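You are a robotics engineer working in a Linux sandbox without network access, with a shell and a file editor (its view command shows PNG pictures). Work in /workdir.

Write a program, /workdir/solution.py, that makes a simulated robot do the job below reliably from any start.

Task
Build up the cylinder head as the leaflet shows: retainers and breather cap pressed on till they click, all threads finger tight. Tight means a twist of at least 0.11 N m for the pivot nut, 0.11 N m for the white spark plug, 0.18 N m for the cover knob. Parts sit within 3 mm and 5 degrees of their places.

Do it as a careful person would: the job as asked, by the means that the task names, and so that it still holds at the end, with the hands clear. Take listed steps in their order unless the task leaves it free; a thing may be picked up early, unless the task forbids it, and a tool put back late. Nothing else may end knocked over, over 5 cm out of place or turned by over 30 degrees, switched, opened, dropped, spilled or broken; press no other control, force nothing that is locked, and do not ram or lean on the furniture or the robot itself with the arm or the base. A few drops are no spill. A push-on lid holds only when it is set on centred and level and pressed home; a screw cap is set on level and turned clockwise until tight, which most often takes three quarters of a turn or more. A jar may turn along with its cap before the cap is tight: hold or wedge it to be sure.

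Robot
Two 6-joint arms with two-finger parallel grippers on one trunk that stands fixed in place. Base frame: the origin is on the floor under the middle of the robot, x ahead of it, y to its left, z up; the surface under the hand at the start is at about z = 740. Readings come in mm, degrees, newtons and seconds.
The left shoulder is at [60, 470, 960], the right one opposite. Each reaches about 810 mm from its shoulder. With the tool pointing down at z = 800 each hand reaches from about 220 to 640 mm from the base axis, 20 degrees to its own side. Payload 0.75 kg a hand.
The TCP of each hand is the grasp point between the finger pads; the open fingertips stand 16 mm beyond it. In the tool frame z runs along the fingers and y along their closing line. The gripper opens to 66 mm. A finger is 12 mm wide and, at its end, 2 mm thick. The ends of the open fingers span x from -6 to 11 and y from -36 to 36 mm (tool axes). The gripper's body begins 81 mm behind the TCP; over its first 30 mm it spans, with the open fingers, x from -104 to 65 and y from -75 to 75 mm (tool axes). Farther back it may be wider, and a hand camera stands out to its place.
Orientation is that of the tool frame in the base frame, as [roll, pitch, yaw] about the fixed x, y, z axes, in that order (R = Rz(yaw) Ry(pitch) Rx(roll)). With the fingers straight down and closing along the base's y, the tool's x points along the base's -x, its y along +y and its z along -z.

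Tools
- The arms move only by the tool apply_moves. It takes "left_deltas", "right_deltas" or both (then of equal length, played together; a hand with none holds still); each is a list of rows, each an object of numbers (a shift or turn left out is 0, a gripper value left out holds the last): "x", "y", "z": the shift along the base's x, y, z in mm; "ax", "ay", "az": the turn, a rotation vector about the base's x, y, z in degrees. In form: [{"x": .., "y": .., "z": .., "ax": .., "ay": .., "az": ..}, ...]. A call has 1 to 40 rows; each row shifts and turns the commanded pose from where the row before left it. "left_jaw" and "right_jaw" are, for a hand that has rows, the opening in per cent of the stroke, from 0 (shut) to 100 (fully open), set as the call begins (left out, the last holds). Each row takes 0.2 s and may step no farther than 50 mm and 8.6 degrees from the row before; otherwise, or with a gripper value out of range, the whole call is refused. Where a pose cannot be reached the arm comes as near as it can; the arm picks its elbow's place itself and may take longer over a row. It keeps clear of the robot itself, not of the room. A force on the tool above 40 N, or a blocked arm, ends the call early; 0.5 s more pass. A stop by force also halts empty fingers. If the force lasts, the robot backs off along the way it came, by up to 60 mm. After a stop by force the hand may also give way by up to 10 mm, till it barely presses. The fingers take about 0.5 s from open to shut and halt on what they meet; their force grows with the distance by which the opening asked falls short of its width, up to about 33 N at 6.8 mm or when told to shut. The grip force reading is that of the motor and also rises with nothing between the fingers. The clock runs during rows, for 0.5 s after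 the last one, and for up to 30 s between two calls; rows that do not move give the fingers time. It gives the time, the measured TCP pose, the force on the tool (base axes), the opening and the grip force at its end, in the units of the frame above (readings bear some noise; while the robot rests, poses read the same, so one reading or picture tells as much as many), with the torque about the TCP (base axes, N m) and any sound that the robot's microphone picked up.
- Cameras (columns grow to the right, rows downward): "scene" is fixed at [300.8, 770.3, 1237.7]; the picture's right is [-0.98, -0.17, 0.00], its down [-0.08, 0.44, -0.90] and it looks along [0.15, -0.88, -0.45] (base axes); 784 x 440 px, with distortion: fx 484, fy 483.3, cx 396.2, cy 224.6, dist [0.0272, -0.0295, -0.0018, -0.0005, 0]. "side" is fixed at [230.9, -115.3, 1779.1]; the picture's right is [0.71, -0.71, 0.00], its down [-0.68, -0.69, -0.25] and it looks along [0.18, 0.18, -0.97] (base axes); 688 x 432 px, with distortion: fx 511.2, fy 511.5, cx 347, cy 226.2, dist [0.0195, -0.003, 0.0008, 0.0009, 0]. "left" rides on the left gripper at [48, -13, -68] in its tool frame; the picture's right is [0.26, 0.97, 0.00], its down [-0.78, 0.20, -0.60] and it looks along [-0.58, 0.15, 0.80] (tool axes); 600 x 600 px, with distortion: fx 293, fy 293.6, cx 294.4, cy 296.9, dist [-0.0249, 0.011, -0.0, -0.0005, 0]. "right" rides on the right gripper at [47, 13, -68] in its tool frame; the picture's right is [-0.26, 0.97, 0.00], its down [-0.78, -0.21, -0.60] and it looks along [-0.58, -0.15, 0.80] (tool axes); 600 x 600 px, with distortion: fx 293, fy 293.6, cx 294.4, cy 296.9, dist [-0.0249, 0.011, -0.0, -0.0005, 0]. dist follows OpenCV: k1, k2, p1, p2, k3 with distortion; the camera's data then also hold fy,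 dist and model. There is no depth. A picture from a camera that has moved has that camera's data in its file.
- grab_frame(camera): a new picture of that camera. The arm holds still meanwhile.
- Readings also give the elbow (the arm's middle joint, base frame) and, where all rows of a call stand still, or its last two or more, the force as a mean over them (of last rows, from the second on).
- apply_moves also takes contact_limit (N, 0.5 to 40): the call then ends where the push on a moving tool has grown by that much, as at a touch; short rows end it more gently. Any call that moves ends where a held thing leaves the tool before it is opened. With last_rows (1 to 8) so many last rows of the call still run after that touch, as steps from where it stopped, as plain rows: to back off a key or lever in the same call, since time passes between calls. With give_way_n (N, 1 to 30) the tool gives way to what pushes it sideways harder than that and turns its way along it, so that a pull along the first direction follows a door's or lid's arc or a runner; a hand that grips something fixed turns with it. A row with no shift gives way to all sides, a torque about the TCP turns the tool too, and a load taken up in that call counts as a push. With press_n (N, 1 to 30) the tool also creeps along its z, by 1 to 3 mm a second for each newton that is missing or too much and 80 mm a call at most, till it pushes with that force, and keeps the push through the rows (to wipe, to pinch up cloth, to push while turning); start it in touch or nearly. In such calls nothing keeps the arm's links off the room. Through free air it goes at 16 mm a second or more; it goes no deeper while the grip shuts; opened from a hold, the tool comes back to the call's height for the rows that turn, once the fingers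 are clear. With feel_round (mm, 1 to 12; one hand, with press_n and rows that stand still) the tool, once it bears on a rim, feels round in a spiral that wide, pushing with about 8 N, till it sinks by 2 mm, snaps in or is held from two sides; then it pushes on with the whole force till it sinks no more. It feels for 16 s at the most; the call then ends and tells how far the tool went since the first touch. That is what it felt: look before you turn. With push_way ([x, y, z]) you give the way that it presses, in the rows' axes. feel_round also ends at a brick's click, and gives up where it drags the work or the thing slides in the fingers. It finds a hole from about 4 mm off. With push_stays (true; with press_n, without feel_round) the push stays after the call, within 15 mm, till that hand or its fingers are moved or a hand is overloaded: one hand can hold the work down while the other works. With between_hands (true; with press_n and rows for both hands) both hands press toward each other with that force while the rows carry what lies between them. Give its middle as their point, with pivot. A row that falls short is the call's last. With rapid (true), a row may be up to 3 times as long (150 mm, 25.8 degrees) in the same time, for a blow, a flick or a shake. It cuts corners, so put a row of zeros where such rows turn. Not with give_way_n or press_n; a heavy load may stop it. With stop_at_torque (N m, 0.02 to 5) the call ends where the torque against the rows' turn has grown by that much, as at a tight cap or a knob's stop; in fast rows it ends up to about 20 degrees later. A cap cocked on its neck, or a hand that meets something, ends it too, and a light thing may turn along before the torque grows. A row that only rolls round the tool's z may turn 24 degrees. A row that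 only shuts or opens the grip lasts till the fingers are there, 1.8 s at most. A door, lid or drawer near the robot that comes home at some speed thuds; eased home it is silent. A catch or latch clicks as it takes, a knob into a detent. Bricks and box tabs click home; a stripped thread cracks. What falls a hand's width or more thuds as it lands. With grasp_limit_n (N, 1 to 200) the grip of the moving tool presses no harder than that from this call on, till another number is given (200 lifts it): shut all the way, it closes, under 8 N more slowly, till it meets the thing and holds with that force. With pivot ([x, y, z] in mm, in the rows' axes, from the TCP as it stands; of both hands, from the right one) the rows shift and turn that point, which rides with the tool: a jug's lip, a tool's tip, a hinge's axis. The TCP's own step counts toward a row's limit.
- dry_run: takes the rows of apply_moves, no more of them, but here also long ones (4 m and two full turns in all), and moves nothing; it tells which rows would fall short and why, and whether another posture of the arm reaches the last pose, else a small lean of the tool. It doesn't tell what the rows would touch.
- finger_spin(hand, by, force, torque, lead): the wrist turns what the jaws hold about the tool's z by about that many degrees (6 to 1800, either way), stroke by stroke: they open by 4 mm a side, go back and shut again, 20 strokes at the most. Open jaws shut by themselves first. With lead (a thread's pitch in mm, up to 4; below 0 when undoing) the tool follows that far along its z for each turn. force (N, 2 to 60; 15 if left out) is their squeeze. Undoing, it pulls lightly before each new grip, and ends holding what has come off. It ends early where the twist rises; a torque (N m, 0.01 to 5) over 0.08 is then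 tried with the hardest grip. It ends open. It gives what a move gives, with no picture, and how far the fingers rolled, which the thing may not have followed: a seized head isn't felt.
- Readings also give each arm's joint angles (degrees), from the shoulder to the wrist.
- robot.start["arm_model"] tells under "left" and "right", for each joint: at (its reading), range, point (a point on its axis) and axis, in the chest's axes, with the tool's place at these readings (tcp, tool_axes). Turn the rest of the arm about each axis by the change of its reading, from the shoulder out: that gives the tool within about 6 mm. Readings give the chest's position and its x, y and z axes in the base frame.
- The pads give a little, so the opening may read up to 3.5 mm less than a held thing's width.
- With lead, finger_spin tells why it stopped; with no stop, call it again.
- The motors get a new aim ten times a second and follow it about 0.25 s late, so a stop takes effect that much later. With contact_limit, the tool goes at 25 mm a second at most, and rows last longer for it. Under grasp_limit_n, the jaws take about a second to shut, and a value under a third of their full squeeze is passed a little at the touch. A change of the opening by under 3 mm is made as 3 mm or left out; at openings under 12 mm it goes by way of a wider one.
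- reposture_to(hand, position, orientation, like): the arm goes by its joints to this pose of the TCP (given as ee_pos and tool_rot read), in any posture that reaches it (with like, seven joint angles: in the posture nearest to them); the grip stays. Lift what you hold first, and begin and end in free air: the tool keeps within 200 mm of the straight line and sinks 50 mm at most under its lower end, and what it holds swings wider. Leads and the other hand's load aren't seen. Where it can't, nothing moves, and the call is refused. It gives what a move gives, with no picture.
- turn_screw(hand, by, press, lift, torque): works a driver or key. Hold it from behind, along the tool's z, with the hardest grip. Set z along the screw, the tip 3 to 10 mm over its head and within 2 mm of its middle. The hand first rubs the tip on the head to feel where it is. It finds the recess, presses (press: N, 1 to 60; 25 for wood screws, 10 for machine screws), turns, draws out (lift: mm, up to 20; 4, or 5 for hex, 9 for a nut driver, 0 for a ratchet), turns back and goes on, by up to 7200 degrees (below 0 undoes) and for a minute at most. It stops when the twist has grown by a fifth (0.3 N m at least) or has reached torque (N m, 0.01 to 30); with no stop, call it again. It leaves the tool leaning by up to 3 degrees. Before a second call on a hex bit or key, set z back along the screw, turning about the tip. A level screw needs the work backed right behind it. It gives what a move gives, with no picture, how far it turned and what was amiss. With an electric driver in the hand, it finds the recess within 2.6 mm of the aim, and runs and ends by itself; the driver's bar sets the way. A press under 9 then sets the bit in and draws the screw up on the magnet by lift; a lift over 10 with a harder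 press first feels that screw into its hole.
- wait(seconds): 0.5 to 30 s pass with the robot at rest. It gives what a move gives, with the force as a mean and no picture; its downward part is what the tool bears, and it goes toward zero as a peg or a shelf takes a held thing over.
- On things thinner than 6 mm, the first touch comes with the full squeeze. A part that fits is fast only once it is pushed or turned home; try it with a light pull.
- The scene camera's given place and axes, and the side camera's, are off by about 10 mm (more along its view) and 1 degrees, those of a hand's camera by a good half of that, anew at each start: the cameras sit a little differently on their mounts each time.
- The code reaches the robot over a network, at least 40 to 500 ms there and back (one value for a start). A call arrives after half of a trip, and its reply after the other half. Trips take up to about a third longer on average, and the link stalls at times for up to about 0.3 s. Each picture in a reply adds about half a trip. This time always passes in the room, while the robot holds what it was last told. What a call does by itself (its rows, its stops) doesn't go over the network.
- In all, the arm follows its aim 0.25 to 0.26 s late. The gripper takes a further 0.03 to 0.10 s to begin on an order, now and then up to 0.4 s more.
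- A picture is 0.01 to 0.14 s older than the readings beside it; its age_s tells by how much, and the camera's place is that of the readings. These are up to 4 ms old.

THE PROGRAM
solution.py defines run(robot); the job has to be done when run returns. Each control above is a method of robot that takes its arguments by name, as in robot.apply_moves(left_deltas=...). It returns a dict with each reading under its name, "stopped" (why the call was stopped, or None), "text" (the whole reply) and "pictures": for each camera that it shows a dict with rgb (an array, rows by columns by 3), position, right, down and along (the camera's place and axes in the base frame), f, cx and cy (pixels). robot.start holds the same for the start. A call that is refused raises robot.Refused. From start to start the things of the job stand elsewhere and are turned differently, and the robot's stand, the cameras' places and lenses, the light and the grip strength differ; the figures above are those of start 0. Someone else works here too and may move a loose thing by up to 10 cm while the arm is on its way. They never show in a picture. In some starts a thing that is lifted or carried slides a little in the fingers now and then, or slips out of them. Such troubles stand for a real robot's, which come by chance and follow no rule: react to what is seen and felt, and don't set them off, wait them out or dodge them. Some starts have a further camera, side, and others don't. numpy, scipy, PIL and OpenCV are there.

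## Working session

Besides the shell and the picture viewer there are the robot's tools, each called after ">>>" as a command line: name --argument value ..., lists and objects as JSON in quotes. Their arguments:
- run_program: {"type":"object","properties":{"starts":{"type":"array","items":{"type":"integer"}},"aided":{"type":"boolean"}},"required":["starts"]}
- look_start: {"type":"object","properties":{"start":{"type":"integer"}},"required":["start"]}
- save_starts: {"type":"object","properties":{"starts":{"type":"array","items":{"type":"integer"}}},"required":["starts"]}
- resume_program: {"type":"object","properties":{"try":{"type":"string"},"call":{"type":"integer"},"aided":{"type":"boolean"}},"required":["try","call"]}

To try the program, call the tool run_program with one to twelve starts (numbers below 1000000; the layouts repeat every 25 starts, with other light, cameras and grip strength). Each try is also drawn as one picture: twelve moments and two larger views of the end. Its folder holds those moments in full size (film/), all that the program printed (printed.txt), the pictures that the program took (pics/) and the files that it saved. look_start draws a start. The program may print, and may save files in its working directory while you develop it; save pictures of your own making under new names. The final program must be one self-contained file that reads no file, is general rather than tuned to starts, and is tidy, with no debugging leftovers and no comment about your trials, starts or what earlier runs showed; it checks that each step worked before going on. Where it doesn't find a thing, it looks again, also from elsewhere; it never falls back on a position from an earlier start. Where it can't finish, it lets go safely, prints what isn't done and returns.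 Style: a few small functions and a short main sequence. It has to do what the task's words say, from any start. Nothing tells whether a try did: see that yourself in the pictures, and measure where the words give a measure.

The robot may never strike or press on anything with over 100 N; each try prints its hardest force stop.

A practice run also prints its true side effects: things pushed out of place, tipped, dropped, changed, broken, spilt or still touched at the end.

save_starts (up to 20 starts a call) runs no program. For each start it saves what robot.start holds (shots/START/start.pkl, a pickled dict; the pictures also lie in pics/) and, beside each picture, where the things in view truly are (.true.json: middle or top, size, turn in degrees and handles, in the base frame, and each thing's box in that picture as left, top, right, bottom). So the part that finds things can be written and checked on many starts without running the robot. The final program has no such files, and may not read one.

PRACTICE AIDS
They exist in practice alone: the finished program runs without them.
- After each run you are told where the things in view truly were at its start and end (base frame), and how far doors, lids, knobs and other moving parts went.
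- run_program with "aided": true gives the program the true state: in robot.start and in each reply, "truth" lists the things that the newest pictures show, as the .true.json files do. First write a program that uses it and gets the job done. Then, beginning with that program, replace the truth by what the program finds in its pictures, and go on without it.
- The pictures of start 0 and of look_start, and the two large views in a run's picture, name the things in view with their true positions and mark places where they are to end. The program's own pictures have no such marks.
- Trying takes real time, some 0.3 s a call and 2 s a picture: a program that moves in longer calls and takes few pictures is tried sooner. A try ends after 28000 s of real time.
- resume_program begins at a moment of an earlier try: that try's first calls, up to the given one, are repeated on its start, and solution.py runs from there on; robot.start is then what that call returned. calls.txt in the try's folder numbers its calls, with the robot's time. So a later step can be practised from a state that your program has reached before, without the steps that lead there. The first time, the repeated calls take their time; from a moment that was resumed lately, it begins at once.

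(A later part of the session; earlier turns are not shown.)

View /workdir/v/a.png

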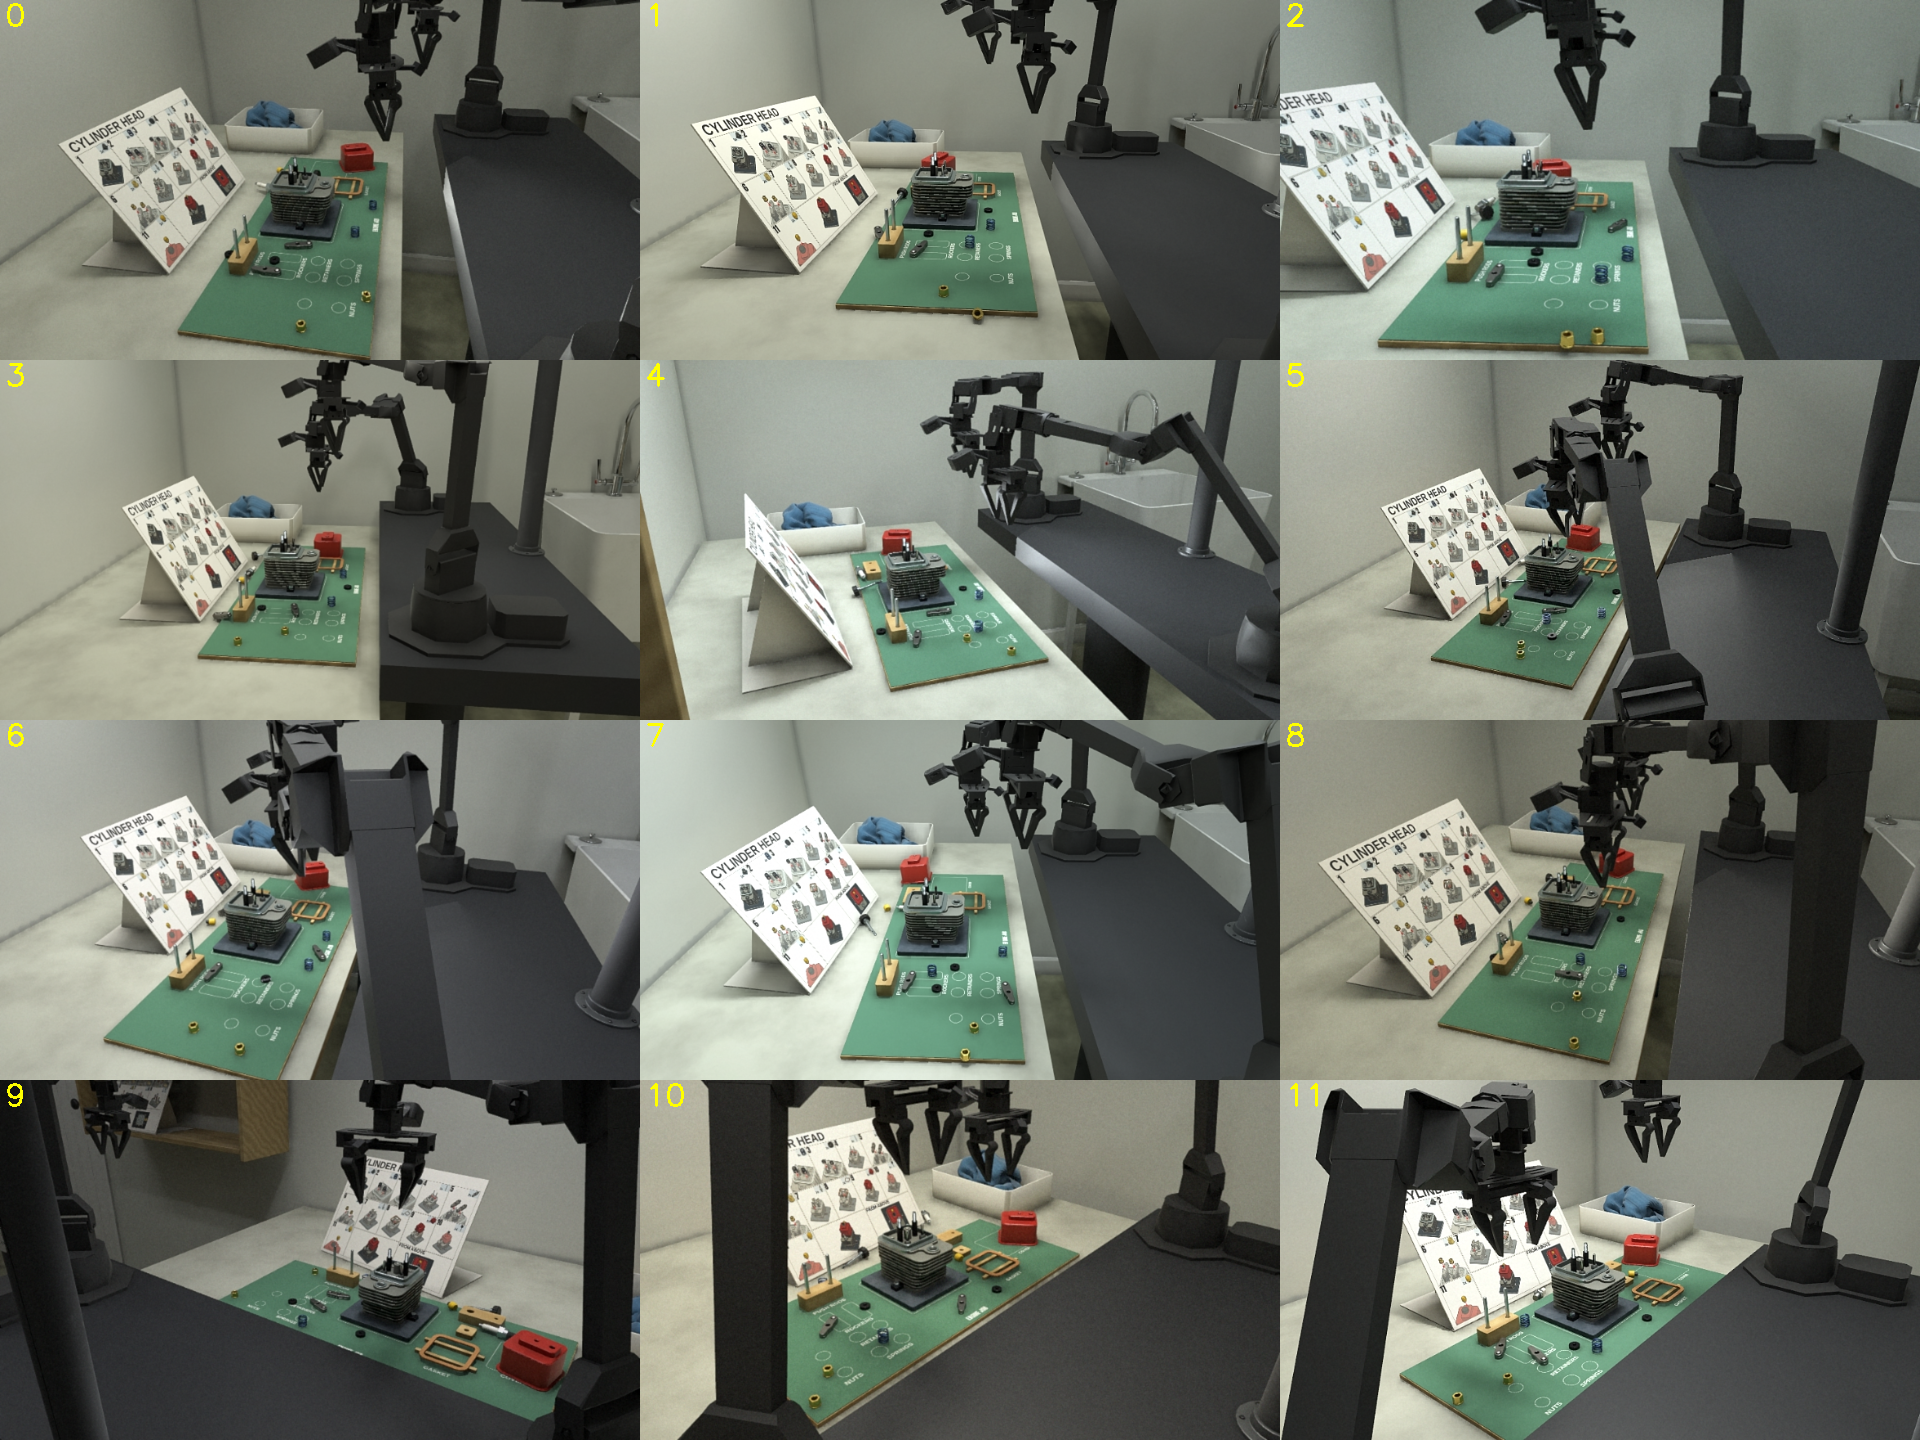

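```bash
cd /workdir; cat > solution.py <<'E'
import numpy as np, os, sys, time, inspect
from scipy.spatial.transform import Rotation as Rot
def run(robot):
    print(os.getcwd(), sys.version, os.cpu_count(), os.listdir('.'))
    print([a for a in dir(robot) if not a.startswith('_')])
    st=robot.start
    cmd={h:[np.array(st[h+'_ee_pos']),Rot.from_euler('xyz',st[h+'_tool_rot'],degrees=True)] for h in('left','right')}
    def go(h,p,R,**k):
        p0,R0=cmd[h]; d=np.array(p)-p0; rv=(R*R0.inv()).as_rotvec(degrees=True)
        n=int(max(1,np.ceil(np.linalg.norm(d)/30),np.ceil(np.linalg.norm(rv)/7)))
        rows=[dict(zip(('x','y','z','ax','ay','az'),map(float,np.r_[d,rv]/n)))]*n
        t=time.time()
        r=robot.apply_moves(**{h+'_deltas':rows},**k)
        cmd[h]=[np.array(p,float),R]
        print(h,'cmd',p,R.as_euler('xyz',degrees=True).round(1),'real',time.time()-t,list(r['pictures']));print(r['text'])
        return r
    D=Rot.from_euler('xyz',[180,0,180],degrees=True)
    Y=lambda a:Rot.from_euler('y',a,degrees=True)
    Z=lambda a:Rot.from_euler('z',a,degrees=True)
    go('right',[300,-350,1050],D)
    for y in (90,0,-90):
      for z,x in ((980,650),(900,620)):
        if z==900 and y==0: z=930
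        go('left',[x,y,z+0],Z(-15)*Y(-20)*D)
        t=time.time();r=robot.grab_frame(camera='left');print('grab',time.time()-t, r.keys())
      go('left',[640,y,1000],Z(-15)*Y(-20)*D)
    go('left',[500,0,1000],D)
    robot.grab_frame(camera='left')
    go('left',[500,0,930],D)
    robot.grab_frame(camera='left')
    go('left',[470,0,930],Y(30)*D)
    robot.grab_frame(camera='left')
    go('left',[470,0,930],Y(30)*D,left_jaw=0)
    robot.grab_frame(camera='left')
E
```

```text
(no output)
```

>>> run_program --starts '[0]' --aided true

```text
start 0: the program ran to its end; ended at 27 s after 24 calls; force stops 0; side effects: none; picture: runs/003_start0/film.png
truly, at the start (base frame, mm): valve spring middle [377.0, 51.0, 761.0], turned 42.0 degrees; push rod middle [585.0, 150.0, 797.0], turned -90.0 degrees; rocker arm middle [531.0, 201.0, 757.0], turned 89.0 degrees; valve spring middle [347.0, -70.0, 761.0], turned -115.0 degrees; push rod middle [585.0, 200.0, 797.0], turned -90.0 degrees; rocker arm middle [489.0, 112.0, 757.0], turned 104.0 degrees; cork gasket middle [430.0, -165.0, 760.0], turned -90.0 degrees; rocker cover middle [414.0, -323.0, 783.0], turned -71.0 degrees; spring retainer middle [525.0, 166.0, 754.0], turned 105.0 degrees; pivot nut middle [433.0, 325.0, 757.0], turned 11.0 degrees; spring retainer middle [622.0, 161.0, 754.0], turned 93.0 degrees; pivot nut middle [336.0, 242.0, 757.0], turned -148.0 degrees; white spark plug middle [636.0, -130.0, 761.0], turned 70.0 degrees; cover knob middle [545.0, -220.0, 759.0], turned -65.0 degrees; breather cap middle [625.0, -234.0, 759.0], turned -119.0 degrees; cylinder head middle [505.0, 0.0, 824.0], turned -90.0 degrees
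truly, at the end (base frame, mm): valve spring middle [377.0, 51.0, 761.0], turned 42.0 degrees; push rod middle [585.0, 150.0, 797.0], turned -90.0 degrees; rocker arm middle [531.0, 201.0, 757.0], turned 89.0 degrees; valve spring middle [347.0, -70.0, 761.0], turned -115.0 degrees; push rod middle [585.0, 200.0, 797.0], turned -90.0 degrees; rocker arm middle [489.0, 112.0, 757.0], turned 104.0 degrees; cork gasket middle [430.0, -165.0, 760.0], turned -90.0 degrees; rocker cover middle [414.0, -323.0, 783.0], turned -71.0 degrees; spring retainer middle [525.0, 166.0, 754.0], turned 105.0 degrees; pivot nut middle [433.0, 325.0, 757.0], turned 11.0 degrees; spring retainer middle [622.0, 161.0, 754.0], turned 93.0 degrees; pivot nut middle [336.0, 242.0, 757.0], turned -148.0 degrees; white spark plug middle [636.0, -130.0, 761.0], turned 70.0 degrees; cover knob middle [545.0, -220.0, 759.0], turned -65.0 degrees; breather cap middle [625.0, -234.0, 759.0], turned -119.0 degrees; cylinder head middle [505.0, 0.0, 824.0], turned -90.0 degrees
180.   0. 180.] real 1.7046070098876953 []
time_s: 22.7
left_ee_pos: [366.5, 197.6, 981.9]
left_tool_rot: [179.0, -6.3, -174.9]
left_force: [1.0, -2.0, 2.7]
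left_wrist_torque: [0.07, 0.0, 0.06]
left_finger_gap: 66.0
left_gripper_force: 0.1
left_joint angles: [39.8, 14.5, 0.0, 86.0, 3.8, 84.7, 44.2]
left_elbow: [161.9, 385.0, 1235.0]
right_ee_pos: [300.5, -349.5, 1050.8]
right_tool_rot: [179.6, -0.5, 180.0]
right_force: [2.8, 1.7, 1.2]
right_wrist_torque: [-0.06, 0.01, -0.05]
right_finger_gap: 66.0
right_gripper_force: 0.0
right_joint angles: [26.2, -16.8, 0.0, 109.4, 0.6, 87.7, 26.2]
right_elbow: [33.8, -483.0, 1264.0]
left joints allow a turn about the tool's z of: [220.0, -130.0]
chest position: [0.0, 0.2, 960.2]
chest axes: [[1.0, 0.0, 0.0], [0.0, 1.0, 0.0], [0.0, 0.0, 1.0]]
left cmd [470, 0, 930] [180. -30. 180.] real 1.8765037059783936 []
time_s: 24.9
left_ee_pos: [334.9, 199.5, 979.4]
left_tool_rot: [175.3, -36.0, -173.5]
left_force: [-8.6, 5.6, -2.2]
left_wrist_torque: [-0.02, -0.1, -0.1]
left_finger_gap: 66.0
left_gripper_force: 0.0
left_joint angles: [34.8, 26.1, 0.0, 75.9, 20.1, 108.4, 40.9]
left_elbow: [212.2, 364.0, 1203.0]
right_ee_pos: [300.5, -349.6, 1050.8]
right_tool_rot: [179.6, -0.5, 180.0]
right_force: [2.5, 1.5, 0.5]
right_wrist_torque: [-0.02, 0.05, -0.07]
right_finger_gap: 66.0
right_gripper_force: 0.1
right_joint angles: [26.2, -16.8, 0.0, 109.4, 0.6, 87.7, 26.2]
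right_elbow: [33.0, -482.8, 1263.9]
left joints allow a turn about the tool's z of: [210.0, -130.0]
chest position: [0.0, 0.2, 960.2]
chest axes: [[1.0, 0.0, 0.0], [0.0, 1.0, 0.0], [0.0, 0.0, 1.0]]
left cmd [470, 0, 930] [180. -30. 180.] real 1.3700881004333496 []
time_s: 26.7
left_ee_pos: [334.7, 199.0, 979.8]
left_tool_rot: [175.6, -36.4, -173.5]
left_force: [-4.3, 3.6, -0.5]
left_mean force: [-6.98, 3.97, -1.0]
left_wrist_torque: [0.1, 0.01, -0.07]
left_finger_gap: 0.0
left_gripper_force: 25.4
left_joint angles: [34.7, 26.2, 0.0, 75.8, 20.5, 108.6, 40.9]
left_elbow: [212.9, 364.0, 1202.9]
right_ee_pos: [300.4, -349.6, 1050.8]
right_tool_rot: [179.6, -0.5, 180.0]
right_force: [2.6, 1.4, 1.0]
right_mean force: [2.22, 1.48, 0.62]
right_wrist_torque: [-0.07, 0.03, -0.05]
right_finger_gap: 66.0
right_gripper_force: 0.1
right_joint angles: [26.2, -16.8, 0.0, 109.5, 0.6, 87.7, 26.2]
right_elbow: [33.0, -482.8, 1263.9]
left joints allow a turn about the tool's z of: [210.0, -130.0]
chest position: [0.0, 0.2, 960.2]
chest axes: [[1.0, 0.0, 0.0], [0.0, 1.0, 0.0], [0.0, 0.0, 1.0]]
```

```bash
cd /workdir; ls -R runs/003_start0 | head -70; head -c 3500 runs/003_start0/printed.txt; cat runs/003_start0/calls.txt | cut -c1-250
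```

```text
runs/003_start0:
calls.txt
film
film.png
pics
printed.txt
solution.py

runs/003_start0/film:
00_0s.png
01_0s.png
02_5s.png
03_5s.png
04_10s.png
05_10s.png
06_17s.png
07_17s.png
08_23s.png
09_23s.png
10_27s.png
11_27s.png

runs/003_start0/pics:
000_left.json
000_left.png
000_right.json
000_right.png
000_scene.json
000_scene.png
000_side.json
000_side.png
003_left.json
003_left.png
006_left.json
006_left.png
009_left.json
009_left.png
012_left.json
012_left.png
015_left.json
015_left.png
018_left.json
018_left.png
021_left.json
021_left.png
024_left.json
024_left.png
026_left.json
026_left.png
028_left.json
028_left.png
/workdir/runs/003_start0 3.13.15 (main, Aug  5 2026, 12:25:43) [GCC 15.3.0] 2 ['.link', 'solution.py', 'printed.txt', 'pics']
['Refused', 'start']
right cmd [300, -350, 1050] [180.   0. 180.] real 2.52767276763916 []
time_s: 2.3
left_ee_pos: [322.7, 145.2, 1035.8]
left_tool_rot: [178.9, -0.9, 179.8]
left_force: [-1.9, 1.8, -0.3]
left_wrist_torque: [-0.04, -0.08, -0.03]
left_finger_gap: 66.0
left_gripper_force: 0.1
left_joint angles: [51.1, 12.4, 0.0, 78.4, 0.0, 90.5, 50.8]
left_elbow: [137.1, 373.9, 1239.9]
right_ee_pos: [302.0, -348.4, 1051.7]
right_tool_rot: [179.7, -0.4, 179.9]
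right_force: [5.7, 3.9, 2.0]
right_wrist_torque: [-0.09, 0.06, -0.1]
right_finger_gap: 66.0
right_gripper_force: 0.2
right_joint angles: [26.4, -16.5, 0.0, 109.0, 0.5, 87.8, 26.4]
right_elbow: [35.0, -481.9, 1265.1]
right joints allow a turn about the tool's z of: [150.0, -200.0]
chest position: [0.0, 0.2, 960.2]
chest axes: [[1.0, 0.0, 0.0], [0.0, 1.0, 0.0], [0.0, 0.0, 1.0]]
left cmd [650, 90, 980] [180.  20. 165.] real 2.550872564315796 []
time_s: 4.9
left_ee_pos: [536.9, 107.9, 990.8]
left_tool_rot: [-179.6, 12.1, 170.3]
left_force: [-8.0, 5.3, -0.6]
left_wrist_torque: [-0.08, 0.01, 0.09]
left_finger_gap: 66.0
left_gripper_force: 0.1
left_joint angles: [39.1, 54.3, 0.0, 16.4, -5.6, 98.5, 27.9]
left_elbow: [276.0, 295.1, 1087.0]
left hand out of reach, approached as far as the arm can: row 9 (row 9: the arm is stretched; short by 30.0 mm and 2.0 degrees)
right_ee_pos: [301.1, -348.6, 1051.3]
right_tool_rot: [179.7, -0.5, 180.0]
right_force: [5.1, 3.8, 2.8]
right_wrist_torque: [-0.12, 0.04, -0.1]
right_finger_gap: 66.0
right_gripper_force: 0.0
right_joint angles: [26.3, -16.6, 0.0, 109.2, 0.5, 87.8, 26.2]
right_elbow: [34.1, -483.0, 1264.9]
left joints allow a turn about the tool's z of: [200.0, -140.0]
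chest position: [0.0, 0.2, 960.2]
chest axes: [[1.0, 0.0, 0.0], [0.0, 1.0, 0.0], [0.0, 0.0, 1.0]]
grab 1.6062672138214111 dict_keys(['stopped', 'text', 'taken', 'truth', 'pictures'])
left cmd [620, 90, 900] [180.  20. 165.] real 2.138394355773926 []
time_s: 6.8
left_ee_pos: [510.7, 111.4, 905.5]
left_tool_rot: [-179.9, 11.9, 169.7]
left_force: [13.3, -10.1, -1.2]
left_wrist_torque: [0.02, 0.01, -0.09]
left_finger_gap: 66.0
left_gripper_force: 0.0
left_joint angles: [40.5, 41.5, 0.0, 57.0, -6.1, 71.3, 31.6]
left_elbow: [245.1, 312.1, 1145.0]
right_ee_pos: [300.9, -348.7, 1051.2]
right_tool_rot: [179.7, -0.5, 180.0]
right_force: [4.5, 3.9, 1.6]
right_wrist_torque: [-0.13, 0.04, -0.09]
right_finger_gap: 66.0
right_gripper_force: 0.0
right_joint angles: [26.3, -16.6, 0.0, 109.2, 0.5, 87.7, 26.2]
right_elbow: [34.1, -483.0, 1264.9]
left joints allow a turn about the tool's z of: [200.0, -140.0]
chest position: [0.0, 0.2, 960.2]
chest axes: [[1.0, 0.0, 0.0], [0.0, 1.0, 0.0], [0.0, 0.0, 1.0]]
grab 1.5596051216125488 dict_keys(['stopped', 'text', 'taken', 'truth', 'pictures'])
left cmd [640, 90, 1000] [180.  20. 165.] real 2.0767786502838135 []
time_s: 9.0
left_ee_pos: [526.2, 108.4, 1008.6]
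left_tool_rot: [-179.9, 11.8, 169.7]
left_force: [-6.8, 4.9, -0.9]
left_wrist_torque: [-0.01, -0.01, 0.09]
left_finger_gap: 66.0
left_gripper_force: 0.0
left_joint angles: [39.7, 52.8, 0.0, 15.7, -5.7, 101.2, 27.7]
left_elbow: [271.9, 293.9, 1094.1]
right_ee_pos: [300.8, -348.9, 1051.0]
right_tool_rot: [179.7, -0.5, 180.0]
right_force: [4.5, 3.5, 2.7]
right_wrist_torque: [-0.06, 0.08, -0.08]
right_finger_gap: 66.0
right_gripper_force: 0.1
right_joint angles: [26.3, -16.6, 0.0, 1091 2.3 s apply_moves
2 4.9 s apply_moves
3 5.2 s grab_frame
4 6.8 s apply_moves
5 7.1 s grab_frame
6 9.0 s apply_moves
7 10.0 s apply_moves
8 10.3 s grab_frame
9 11.8 s apply_moves
10 12.1 s grab_frame
11 13.6 s apply_moves
12 14.6 s apply_moves
13 14.9 s grab_frame
14 16.5 s apply_moves
15 16.8 s grab_frame
16 18.7 s apply_moves
17 20.9 s apply_moves
18 21.1 s grab_frame
19 22.7 s apply_moves
20 23.0 s grab_frame
21 24.9 s apply_moves
22 25.2 s grab_frame
23 26.7 s apply_moves
24 27.0 s grab_frame
```

View /workdir/runs/003_start0/film.png

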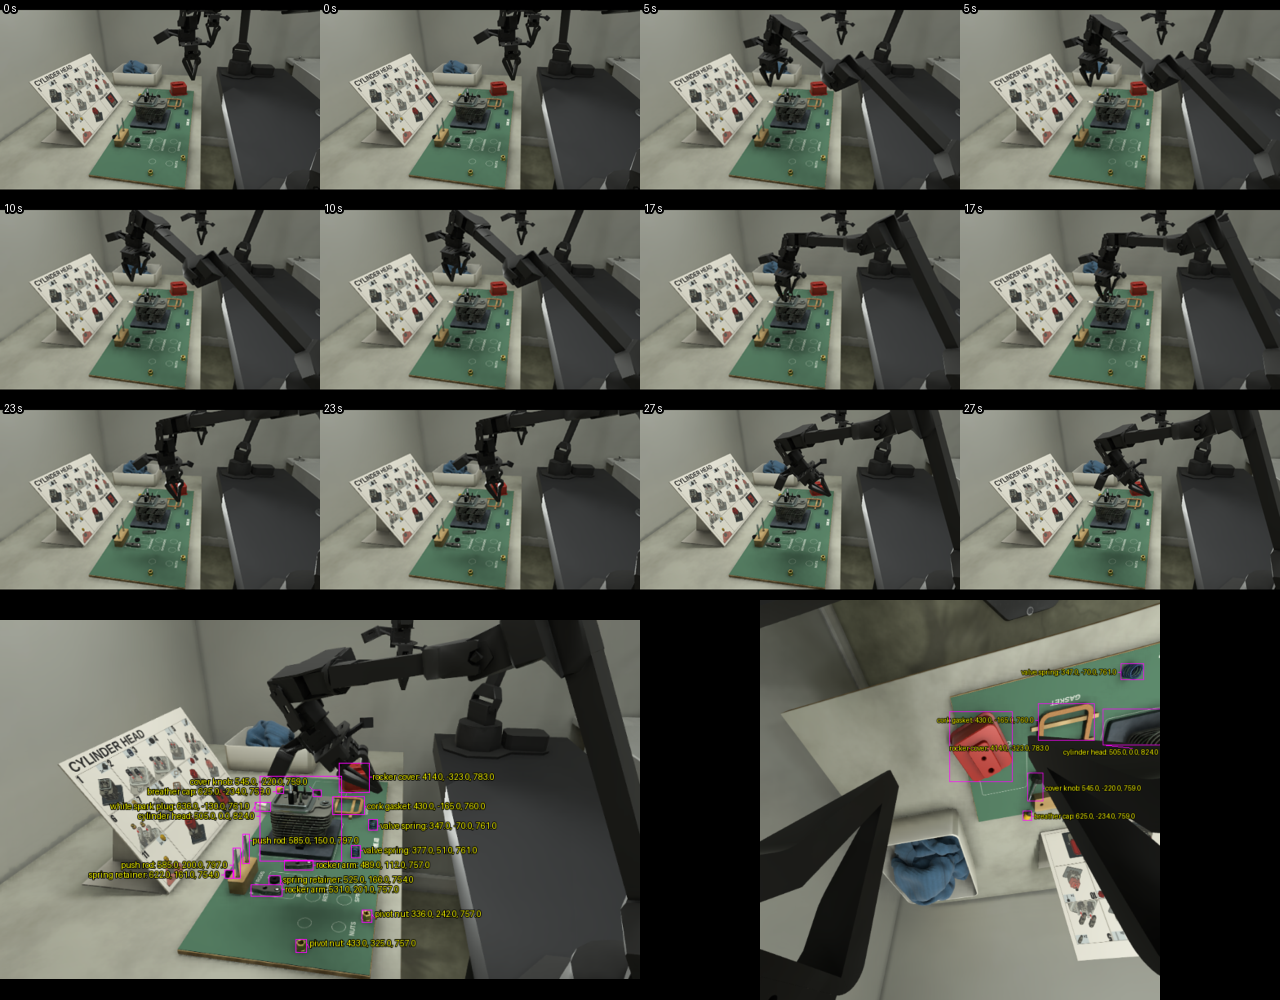

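```bash
cd /workdir; cat > tools/mont.py <<'E'
import sys,cv2,numpy as np,os
# usage: mont.py out cols scale [rot] files...
out,cols,sc=sys.argv[1],int(sys.argv[2]),float(sys.argv[3]); fs=sys.argv[4:]
rot=False
if fs[0]=='rot': rot=True; fs=fs[1:]
ims=[]
for f in fs:
    im=cv2.imread(f)
    if rot: im=im[::-1,::-1].copy()
    im=cv2.resize(im,None,fx=sc,fy=sc,interpolation=cv2.INTER_CUBIC if sc>1 else cv2.INTER_AREA)
    cv2.putText(im,os.path.basename(f)[:-4],(4,14),0,0.5,(0,255,255),1); ims.append(im)
H=max(i.shape[0] for i in ims);W=max(i.shape[1] for i in ims)
rows=(len(ims)+cols-1)//cols
M=np.zeros((rows*H,cols*W,3),np.uint8)
for k,im in enumerate(ims): M[k//cols*H:k//cols*H+im.shape[0],k%cols*W:k%cols*W+im.shape[1]]=im
cv2.imwrite(out,M)
E
python3 tools/mont.py v/a.png 3 1 rot runs/003_start0/pics/0{03,06,09,12,15,18}_left.png
```

```text
(no output)
```

View /workdir/v/a.png

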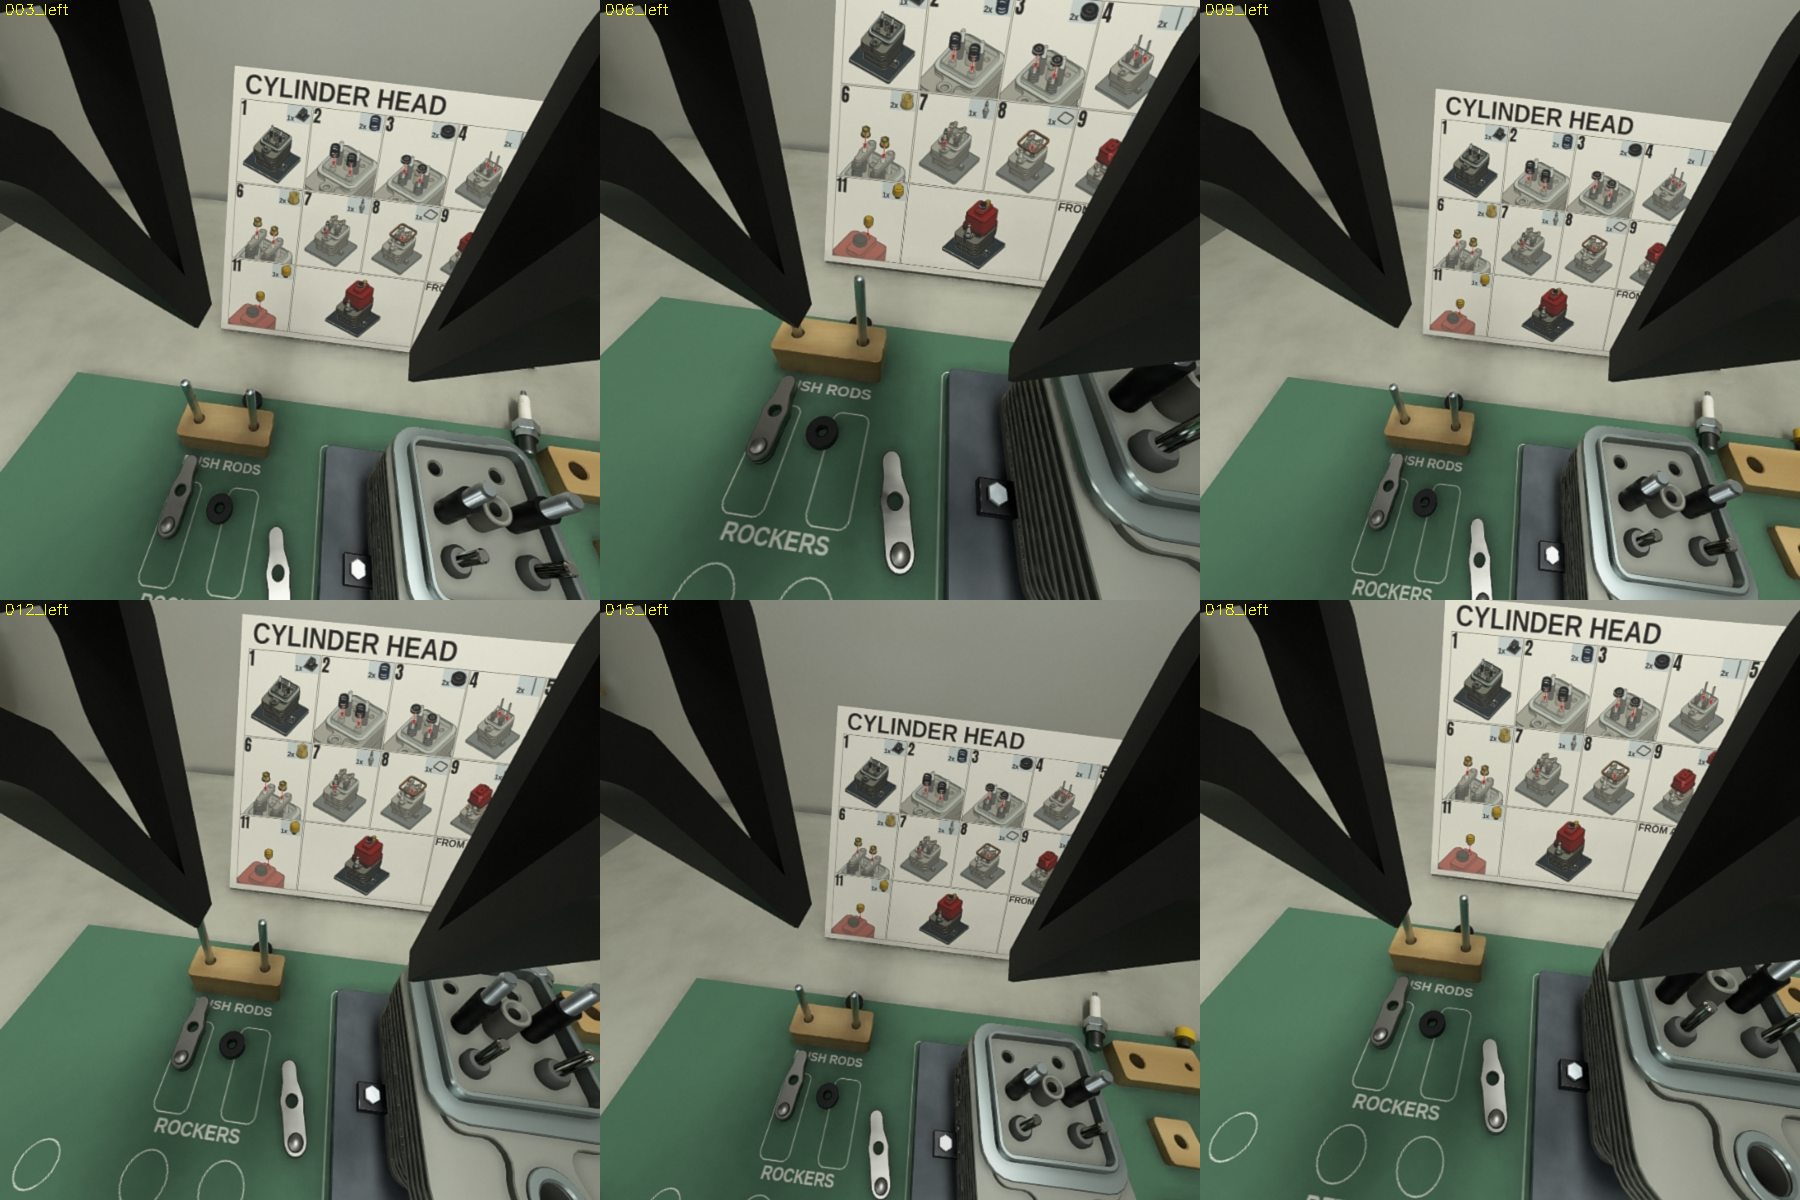

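```bash
mkdir -p /workdir/dev; cd /workdir; cat > dev/base.py <<'E'
import numpy as np, json, pickle, cv2, time
from scipy.spatial.transform import Rotation as Rot
A=np.array
def unit(v): v=A(v,float); return v/np.linalg.norm(v)
def rot(axis,deg): return Rot.from_rotvec(unit(axis)*np.radians(deg)).as_matrix()
def rpy(a): return Rot.from_euler('xyz',a,degrees=True).as_matrix()
def rvec(R): return Rot.from_matrix(R).as_rotvec(degrees=True)
def pose(R=np.eye(3),p=(0,0,0)):
    T=np.eye(4);T[:3,:3]=R;T[:3,3]=p;return T
inv=np.linalg.inv
def apply(T,P): return A(P,float)@T[:3,:3].T+T[:3,3]
X,Y,Z=np.eye(3)
DOWN=np.diag([-1.,1,-1])
def campose(c): return pose(np.c_[c['right'],c['down'],c['along']],c['position'])
def ortho(T):
    T=T.copy();u,_,v=np.linalg.svd(T[:3,:3]);T[:3,:3]=u@v;return T
def K(c): return A([[c['f'],0,c['cx']],[0,c.get('fy',c['f']),c['cy']],[0,0,1.]])
def project(c,Tc,P):
    Q=apply(inv(Tc),np.atleast_2d(P));x=Q[:,0]/Q[:,2];y=Q[:,1]/Q[:,2];k1,k2,p1,p2,k3=c['dist'];r=x*x+y*y;g=1+r*(k1+r*(k2+r*k3))
    return np.c_[c['f']*(x*g+2*p1*x*y+p2*(r+2*x*x))+c['cx'],c['fy']*(y*g+p1*(r+2*y*y)+2*p2*x*y)+c['cy']]
def rays(c,Tc,uv):
    n=cv2.undistortPoints(A(uv,float).reshape(-1,1,2),K(c),A(c['dist'],float)).reshape(-1,2)
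    d=np.c_[n,np.ones(len(n))]@Tc[:3,:3].T
    return d/np.linalg.norm(d,axis=1)[:,None]
def onplane(c,Tc,uv,z):
    d=rays(c,Tc,uv);return Tc[:3,3]+d*((z-Tc[2,3])/d[:,2])[:,None]
def triang(os,ds):
    M=np.zeros((3,3));b=np.zeros(3)
    for o,d in zip(os,ds): P=np.eye(3)-np.outer(d,d);M+=P;b+=P@o
    return np.linalg.solve(M,b)
def load(f):
    c=json.load(open(f[:-4]+'.json'));c['rgb']=cv2.imread(f)[:,:,::-1].copy();return c
class Kin:
    def __init__(s,m,chest=(0,0,960)):
        s.use=[0,1,3,4,5,6];s.at=A(m['at'])[s.use];s.pt=A(m['point'])[s.use]+chest
        s.ax=A([unit(m['axis'][i]) for i in s.use]);s.rng=A(m['range'])[s.use]
        s.T0=ortho(pose(A(m['tool_axes']).T,A(m['tcp'])+chest));s.sh=s.pt[1]
    def fk(s,q,frames=False):
        T=np.eye(4);ax=[];pt=[]
        for i in range(6):
            ax.append(T[:3,:3]@s.ax[i]);pt.append(apply(T,s.pt[i]))
            R=rot(s.ax[i],q[i]-s.at[i]);T=T@pose(R,s.pt[i]-R@s.pt[i])
        return (T@s.T0,A(ax),A(pt)) if frames else T@s.T0
    def wrist_dist(s,T): return np.linalg.norm(T[:3,3]-200*T[:3,2]-s.sh)
class Bot:
    def __init__(s,robot):
        s.r=robot;st=robot.start;s.last=st;s.log=[];s.n=0
        s.cmd={h:s.read(h) for h in('left','right')}
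        m=st.get('arm_model') or pickle.load(open('/workdir/shots/0/start.pkl','rb'))['arm_model']
        s.kin={h:Kin(m[h]) for h in('left','right')}
    def read(s,h): return pose(rpy(s.last[h+'_tool_rot']),s.last[h+'_ee_pos'])
    def call(s,name,**k):
        t=time.time();r=getattr(s.r,name)(**k);s.n+=1
        if 'left_ee_pos' in r: s.last=r
        s.log.append(dict(n=s.n,name=name,args=k,real=time.time()-t,cmd={h:s.cmd[h].copy() for h in s.cmd},reply={a:b for a,b in r.items() if a!='pictures'},last={a:b for a,b in s.last.items() if a not in('pictures','truth')}))
        return r
    def save(s): pickle.dump(s.log,open('log.pkl','wb'))
    def go(s,h,T,step=35,turn=7,still=0,**k):
        if s.kin[h].wrist_dist(T)>600: print('SKIP unreachable',h,T[:3,3],s.kin[h].wrist_dist(T));return None
        d=T[:3,3]-s.cmd[h][:3,3];rv=rvec(T[:3,:3]@s.cmd[h][:3,:3].T)
        n=int(max(1,np.ceil(np.linalg.norm(d)/step),np.ceil(np.linalg.norm(rv)/turn)))
        rows=[dict(zip(('x','y','z','ax','ay','az'),map(float,np.r_[d,rv]/n)))]*n+[{}]*still
        s.cmd[h]=T.copy()
        r=s.call('apply_moves',**{h+'_deltas':rows},**k)
        if r['stopped'] or 'out of reach' in r['text']:
            print('STOP',r['stopped'],[l for l in r['text'].split('\n') if 'reach' in l]);s.cmd[h]=s.read(h)
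        return r
    def grab(s,cam): return s.call('grab_frame',camera=cam)['pictures'][cam]
def tool(az,tilt,spin=0):
    """tool leaning so that its fingers point outward along azimuth az"""
    return rot(Z,az)@rot(Y,-tilt)@DOWN@rot(Z,spin)
E
cat > tools/t1.py <<'E'
import sys; sys.path.insert(0,'/workdir/dev')
from base import *
st=pickle.load(open('shots/0/start.pkl','rb'))
k=Kin(st['arm_model']['left'])
print(k.fk(A([39.8, 14.5, 86.0, 3.8, 84.7, 44.2])).round(3), rpy([179.0, -6.3, -174.9]).round(3))
T,ax,pt=k.fk(np.zeros(6),True);print(T.round(3),ax.round(3),pt.round(1))
k=Kin(st['arm_model']['right']);T,ax,pt=k.fk(np.zeros(6),True);print(T.round(3),ax.round(3),pt.round(1))
# leaflet corners
c1=st['pictures']['scene'];c2=st['pictures']['side']
for a,b in (((71,177),(0,0)),):pass
for uv,uv2 in (((205,334),(401,96)),):
    print(triang([c1['position'],c2['position']],[rays(c1,campose(c1),[uv])[0],rays(c2,campose(c2),[uv2])[0]]))
print(onplane(c2,campose(c2),[(401,96),(533,226)],745))
print(triang([c1['position'],c2['position']],[rays(c1,campose(c1),[(222,107)])[0],rays(c2,campose(c2),[(633,112)])[0]]))
for s in range(25):
    st=pickle.load(open(f'shots/{s}/start.pkl','rb'))
    o=[]
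    for h in('left','right'):
        c=st['pictures'][h];T=inv(pose(rpy(st[h+'_tool_rot']),st[h+'_ee_pos']))@campose(c)
        o.append((T[:3,3].round(1),T[:3,2].round(3),c['f'],c['cx'],c['rgb'].shape[0]))
    if s<6: print(s,o)
E
python3 tools/t1.py
```

```text
[[-9.90000e-01 -8.60000e-02 -1.11000e-01  3.66449e+02]
 [-8.70000e-02  9.96000e-01  7.00000e-03  1.97610e+02]
 [ 1.10000e-01  1.70000e-02 -9.94000e-01  9.82393e+02]
 [ 0.00000e+00  0.00000e+00  0.00000e+00  1.00000e+00]] [[-0.99  -0.087 -0.111]
 [-0.088  0.996  0.008]
 [ 0.11   0.017 -0.994]]
[[ 1.000000e+00  1.000000e-03 -1.000000e-03  1.193580e+02]
 [-1.000000e-03  1.000000e+00 -0.000000e+00  4.700040e+02]
 [ 1.000000e-03  0.000000e+00  1.000000e+00  1.759622e+03]
 [ 0.000000e+00  0.000000e+00  0.000000e+00  1.000000e+00]] [[ 0.  0. -1.]
 [ 0.  1.  0.]
 [ 0.  1.  0.]
 [ 0. -0. -1.]
 [ 0.  1.  0.]
 [ 0.  0. -1.]] [[  60.   470.   911.9]
 [  60.   470.   960. ]
 [ 119.6  470.  1260. ]
 [ 119.5  470.  1460. ]
 [ 119.5  470.  1559.9]
 [ 119.5  470.  1664.6]]
[[ 1.000000e+00 -1.000000e-03 -1.000000e-03  1.196970e+02]
 [ 1.000000e-03  1.000000e+00  0.000000e+00 -4.699590e+02]
 [ 1.000000e-03 -0.000000e+00  1.000000e+00  1.759721e+03]
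 [ 0.000000e+00  0.000000e+00  0.000000e+00  1.000000e+00]] [[ 0.  0.  1.]
 [-0.  1.  0.]
 [-0.  1. -0.]
 [ 0. -0.  1.]
 [-0.  1. -0.]
 [ 0.  0.  1.]] [[  60.  -470.   912. ]
 [  60.  -470.   960. ]
 [ 119.6 -470.  1260. ]
 [ 119.7 -470.  1460. ]
 [ 119.7 -469.9 1560. ]
 [ 119.7 -470.  1664.7]]
[720.29711477 206.40929087 728.02194691]
[[ 717.93820663  203.0147311   745.        ]
 [ 695.39254301 -197.859074    745.        ]]
[ 837.41698077 -168.02263736 1007.38064658]
0 [(array([ 47.4, -12.4, -67.3]), array([-0.575,  0.154,  0.803]), 293.0, 294.4, 600), (array([ 47.7,  12.8, -67.7]), array([-0.576, -0.152,  0.803]), 293.0, 294.4, 600)]
1 [(array([ 46.9, -13. , -67.7]), array([-0.577,  0.155,  0.802]), 293.0, 294.4, 600), (array([ 47.3,  13.2, -67.2]), array([-0.578, -0.152,  0.802]), 293.0, 294.4, 600)]
2 [(array([ 47.5, -13.1, -67.1]), array([-0.578,  0.153,  0.802]), 293.0, 294.4, 600), (array([ 47.1,  12.7, -67.5]), array([-0.578, -0.152,  0.802]), 293.0, 294.4, 600)]
3 [(array([ 47.2, -12.5, -67.1]), array([-0.578,  0.153,  0.802]), 293.0, 294.4, 600), (array([ 47.2,  13.3, -67.4]), array([-0.578, -0.153,  0.801]), 293.0, 294.4, 600)]
4 [(array([ 47.4, -13.3, -67.2]), array([-0.578,  0.151,  0.802]), 293.0, 294.4, 600), (array([ 47.1,  12.7, -67.2]), array([-0.577, -0.154,  0.802]), 293.0, 294.4, 600)]
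5 [(array([ 46.7, -12.6, -67.4]), array([-0.577,  0.151,  0.803]), 293.0, 294.4, 600), (array([ 47.4,  13. , -67.2]), array([-0.577, -0.154,  0.802]), 293.0, 294.4, 600)]
```

```bash
cd /workdir; cat > solution.py <<'E'
import sys; sys.path.insert(0,'/workdir/dev')
from base import *
def run(robot):
    b=Bot(robot)
    try: main(b)
    finally: b.save()
def look(b,h,P,dist,az,tilt,spin=0,off=(0,0)):
    R=tool(az,tilt,spin); s=-1 if h=='left' else 1
    cam=A([47.3,13*s,-67.4]); d=unit([-47.3+off[0],-13*s+off[1],67.4+12])
    T=pose(R,A(P)-R@(cam+d*dist))
    if b.go(h,T) is not None: b.grab(h); print(b.n,'look',P,T[:3,3].round())
def main(b):
    b.go('left',pose(DOWN,[300,330,1000]))
    h='right'
    b.go(h,pose(tool(10,30),[540,-300,1050]))
    for y in (-370,-290,-210,-130,-50):
        look(b,h,[705,y,940],150,15,40)
    for y in (-50,-130,-210,-290,-370):
        look(b,h,[665,y,865],150,15,25)
    look(b,h,[630,-360,795],140,0,15)
    look(b,h,[630,-280,795],150,0,15)
    b.go(h,pose(tool(10,0),[450,-250,1000]))
    H=[420,-200,870]
    for az,tilt,spin,d in ((35,0,0,150),(0,-25,0,140),(0,20,0,150),(35,0,60,150),(35,0,120,150),(35,0,60,200),(35,0,-60,150),(35,0,-120,150),(35,0,-160,150),(35,0,-60,250),(0,-30,0,250)):
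        look(b,h,H,d,az,tilt,spin)
    look(b,h,[360,-200,850],140,0,-20)
    look(b,h,[360,-200,850],160,0,20)
    b.go(h,pose(tool(0,0),[350,-330,1000]))
    for P,d in (([330,-365,760],220),([330,-365,760],140),([426,-408,759],115),([474,-520,800],200),([474,-520,815],130),([550,-351,749],135),([480,-360,760],200)):
        look(b,h,P,d,0,0)
    for P,d in (([480,-360,760],200),([474,-520,800],200),([330,-365,760],200)):
        look(b,h,P,d,0,-30)
    look(b,h,[280,-300,850],150,0,0)
    look(b,h,[287,-249,754],125,-30,0)
    b.go(h,pose(tool(0,0),[280,-420,1000]))
    h='left'
    for P,d,az,tilt in (([380,60,757],260,-30,0),([387,147,757],115,-30,0),([387,147,757],115,-30,25),([372,-14,757],120,-50,0),([372,-14,757],125,-50,25),([443,9,757],120,-50,10),([340,-79,754],130,-60,15),([299,-95,761],130,-60,25),([380,0,757],260,-50,0)):
        look(b,h,P,d,az,tilt)
    b.go(h,b.cmd[h],still=5,left_jaw=50);b.grab(h)
    b.go(h,b.cmd[h],still=5,left_jaw=20);b.grab(h)
    b.go(h,b.cmd[h],still=5,left_jaw=0);b.grab(h)
E
```

```text
(no output)
```

>>> run_program --starts '[11]'

```text
start 11: the program ran to its end; ended at 110 s after 97 calls; force stops 0; side effects: none; picture: runs/004_start11/film.png
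truly, at the start (base frame, mm): valve spring middle [299.0, -95.0, 761.0], turned -171.0 degrees; push rod middle [485.0, -50.0, 797.0], turned -90.0 degrees; rocker arm middle [372.0, -14.0, 757.0], turned 74.0 degrees; valve spring middle [473.0, -83.0, 761.0], turned 131.0 degrees; push rod middle [485.0, 0.0, 797.0], turned -90.0 degrees; rocker arm middle [443.0, 9.0, 757.0], turned 38.0 degrees; cork gasket middle [330.0, -365.0, 760.0], turned -90.0 degrees; rocker cover middle [474.0, -520.0, 783.0], turned 115.0 degrees; spring retainer middle [340.0, -79.0, 754.0], turned 22.0 degrees; pivot nut middle [387.0, 147.0, 757.0], turned 45.0 degrees; spring retainer middle [287.0, -249.0, 754.0], turned -178.0 degrees; pivot nut middle [362.0, 66.0, 757.0], turned 84.0 degrees; white spark plug middle [550.0, -207.0, 750.0], turned 48.0 degrees; cover knob middle [550.0, -351.0, 749.0], turned 15.0 degrees; breather cap middle [426.0, -408.0, 759.0], turned -53.0 degrees; cylinder head middle [405.0, -200.0, 824.0], turned -90.0 degrees
truly, at the end (base frame, mm): valve spring middle [299.0, -95.0, 761.0], turned -171.0 degrees; push rod middle [485.0, -50.0, 797.0], turned -90.0 degrees; rocker arm middle [366.0, -20.0, 757.0], turned 73.0 degrees; valve spring middle [473.0, -83.0, 761.0], turned 131.0 degrees; push rod middle [485.0, 0.0, 797.0], turned -90.0 degrees; rocker arm middle [443.0, 9.0, 757.0], turned 38.0 degrees; cork gasket middle [330.0, -365.0, 760.0], turned -90.0 degrees; rocker cover middle [474.0, -520.0, 783.0], turned 115.0 degrees; spring retainer middle [340.0, -79.0, 754.0], turned 22.0 degrees; pivot nut middle [387.0, 147.0, 757.0], turned 45.0 degrees; spring retainer middle [287.0, -249.0, 754.0], turned -178.0 degrees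; pivot nut middle [362.0, 66.0, 757.0], turned 84.0 degrees; white spark plug middle [550.0, -207.0, 750.0], turned 48.0 degrees; cover knob middle [550.0, -351.0, 749.0], turned 15.0 degrees; breather cap middle [426.0, -408.0, 759.0], turned -53.0 degrees; cylinder head middle [405.0, -200.0, 824.0], turned -90.0 degrees
4 look [705, -370, 940] [ 644. -378.  968.]
6 look [705, -290, 940] [ 644. -298.  968.]
8 look [705, -210, 940] [ 644. -218.  968.]
10 look [705, -130, 940] [ 644. -138.  968.]
SKIP unreachable right [644.32217634 -58.08671436 967.66315847] 617.2371783301667
SKIP unreachable right [613.23590032 -55.69828921 907.43172227] 626.8643846352961
12 look [665, -130, 865] [ 613. -136.  907.]
14 look [665, -210, 865] [ 613. -216.  907.]
16 look [665, -290, 865] [ 613. -296.  907.]
18 look [665, -370, 865] [ 613. -376.  907.]
20 look [630, -360, 795] [ 594. -353.  839.]
22 look [630, -280, 795] [ 587. -272.  846.]
25 look [420, -200, 870] [ 392. -210.  930.]
27 look [420, -200, 870] [ 420. -193.  927.]
29 look [420, -200, 870] [ 372. -192.  917.]
31 look [420, -200, 870] [ 397. -181.  930.]
33 look [420, -200, 870] [ 425. -171.  930.]
35 look [420, -200, 870] [ 377. -164.  973.]
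37 look [420, -200, 870] [ 415. -229.  930.]
39 look [420, -200, 870] [ 443. -219.  930.]
41 look [420, -200, 870] [ 450. -200.  930.]
43 look [420, -200, 870] [ 405. -281. 1015.]
SKIP unreachable right [ 423.87987206 -178.17764978 1035.51969945] 601.8378818918887
45 look [360, -200, 850] [ 355. -193.  907.]
47 look [360, -200, 850] [ 305. -191.  903.]
50 look [330, -365, 760] [ 266. -347.  880.]
52 look [330, -365, 760] [ 306. -358.  812.]
54 look [426, -408, 759] [ 415. -405.  789.]
56 look [474, -520, 800] [ 420. -505.  903.]
58 look [474, -520, 815] [ 455. -515.  858.]
60 look [550, -351, 749] [ 529. -345.  796.]
62 look [480, -360, 760] [ 426. -345.  863.]
64 look [480, -360, 760] [ 485. -345.  876.]
66 look [474, -520, 800] [ 479. -505.  916.]
68 look [330, -365, 760] [ 335. -350.  876.]
70 look [280, -300, 850] [ 251. -292.  910.]
72 look [287, -249, 754] [ 275. -237.  793.]
75 look [380, 60, 757] [295.  82. 911.]
77 look [387, 147, 757] [376. 150. 787.]
79 look [387, 147, 757] [366. 156. 780.]
81 look [372, -14, 757] [360.  -6. 792.]
83 look [372, -14, 757] [349.   7. 786.]
85 look [443, 9, 757] [428.  21. 789.]
87 look [340, -79, 754] [321. -56. 791.]
89 look [299, -95, 761] [277. -67. 792.]
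91 look [380, 0, 757] [308.  50. 911.]
```

```bash
cd /workdir; ls runs
```

```text
003_start0
004_start11
```

```bash
cd /workdir; python3 tools/mont.py v/a.png 3 1.1 rot runs/004_start11/pics/0{10,08,04,12,16,20}_right.png
```

```text
[ WARN:0@0.008] global loadsave.cpp:275 findDecoder imread_('runs/004_start11/pics/010_right.png'): can't open/read file: check file path/integrity
Traceback (most recent call last):
  File "/workdir/tools/mont.py", line 9, in <module>
    if rot: im=im[::-1,::-1].copy()
               ~~^^^^^^^^^^^
TypeError: 'NoneType' object is not subscriptable
```

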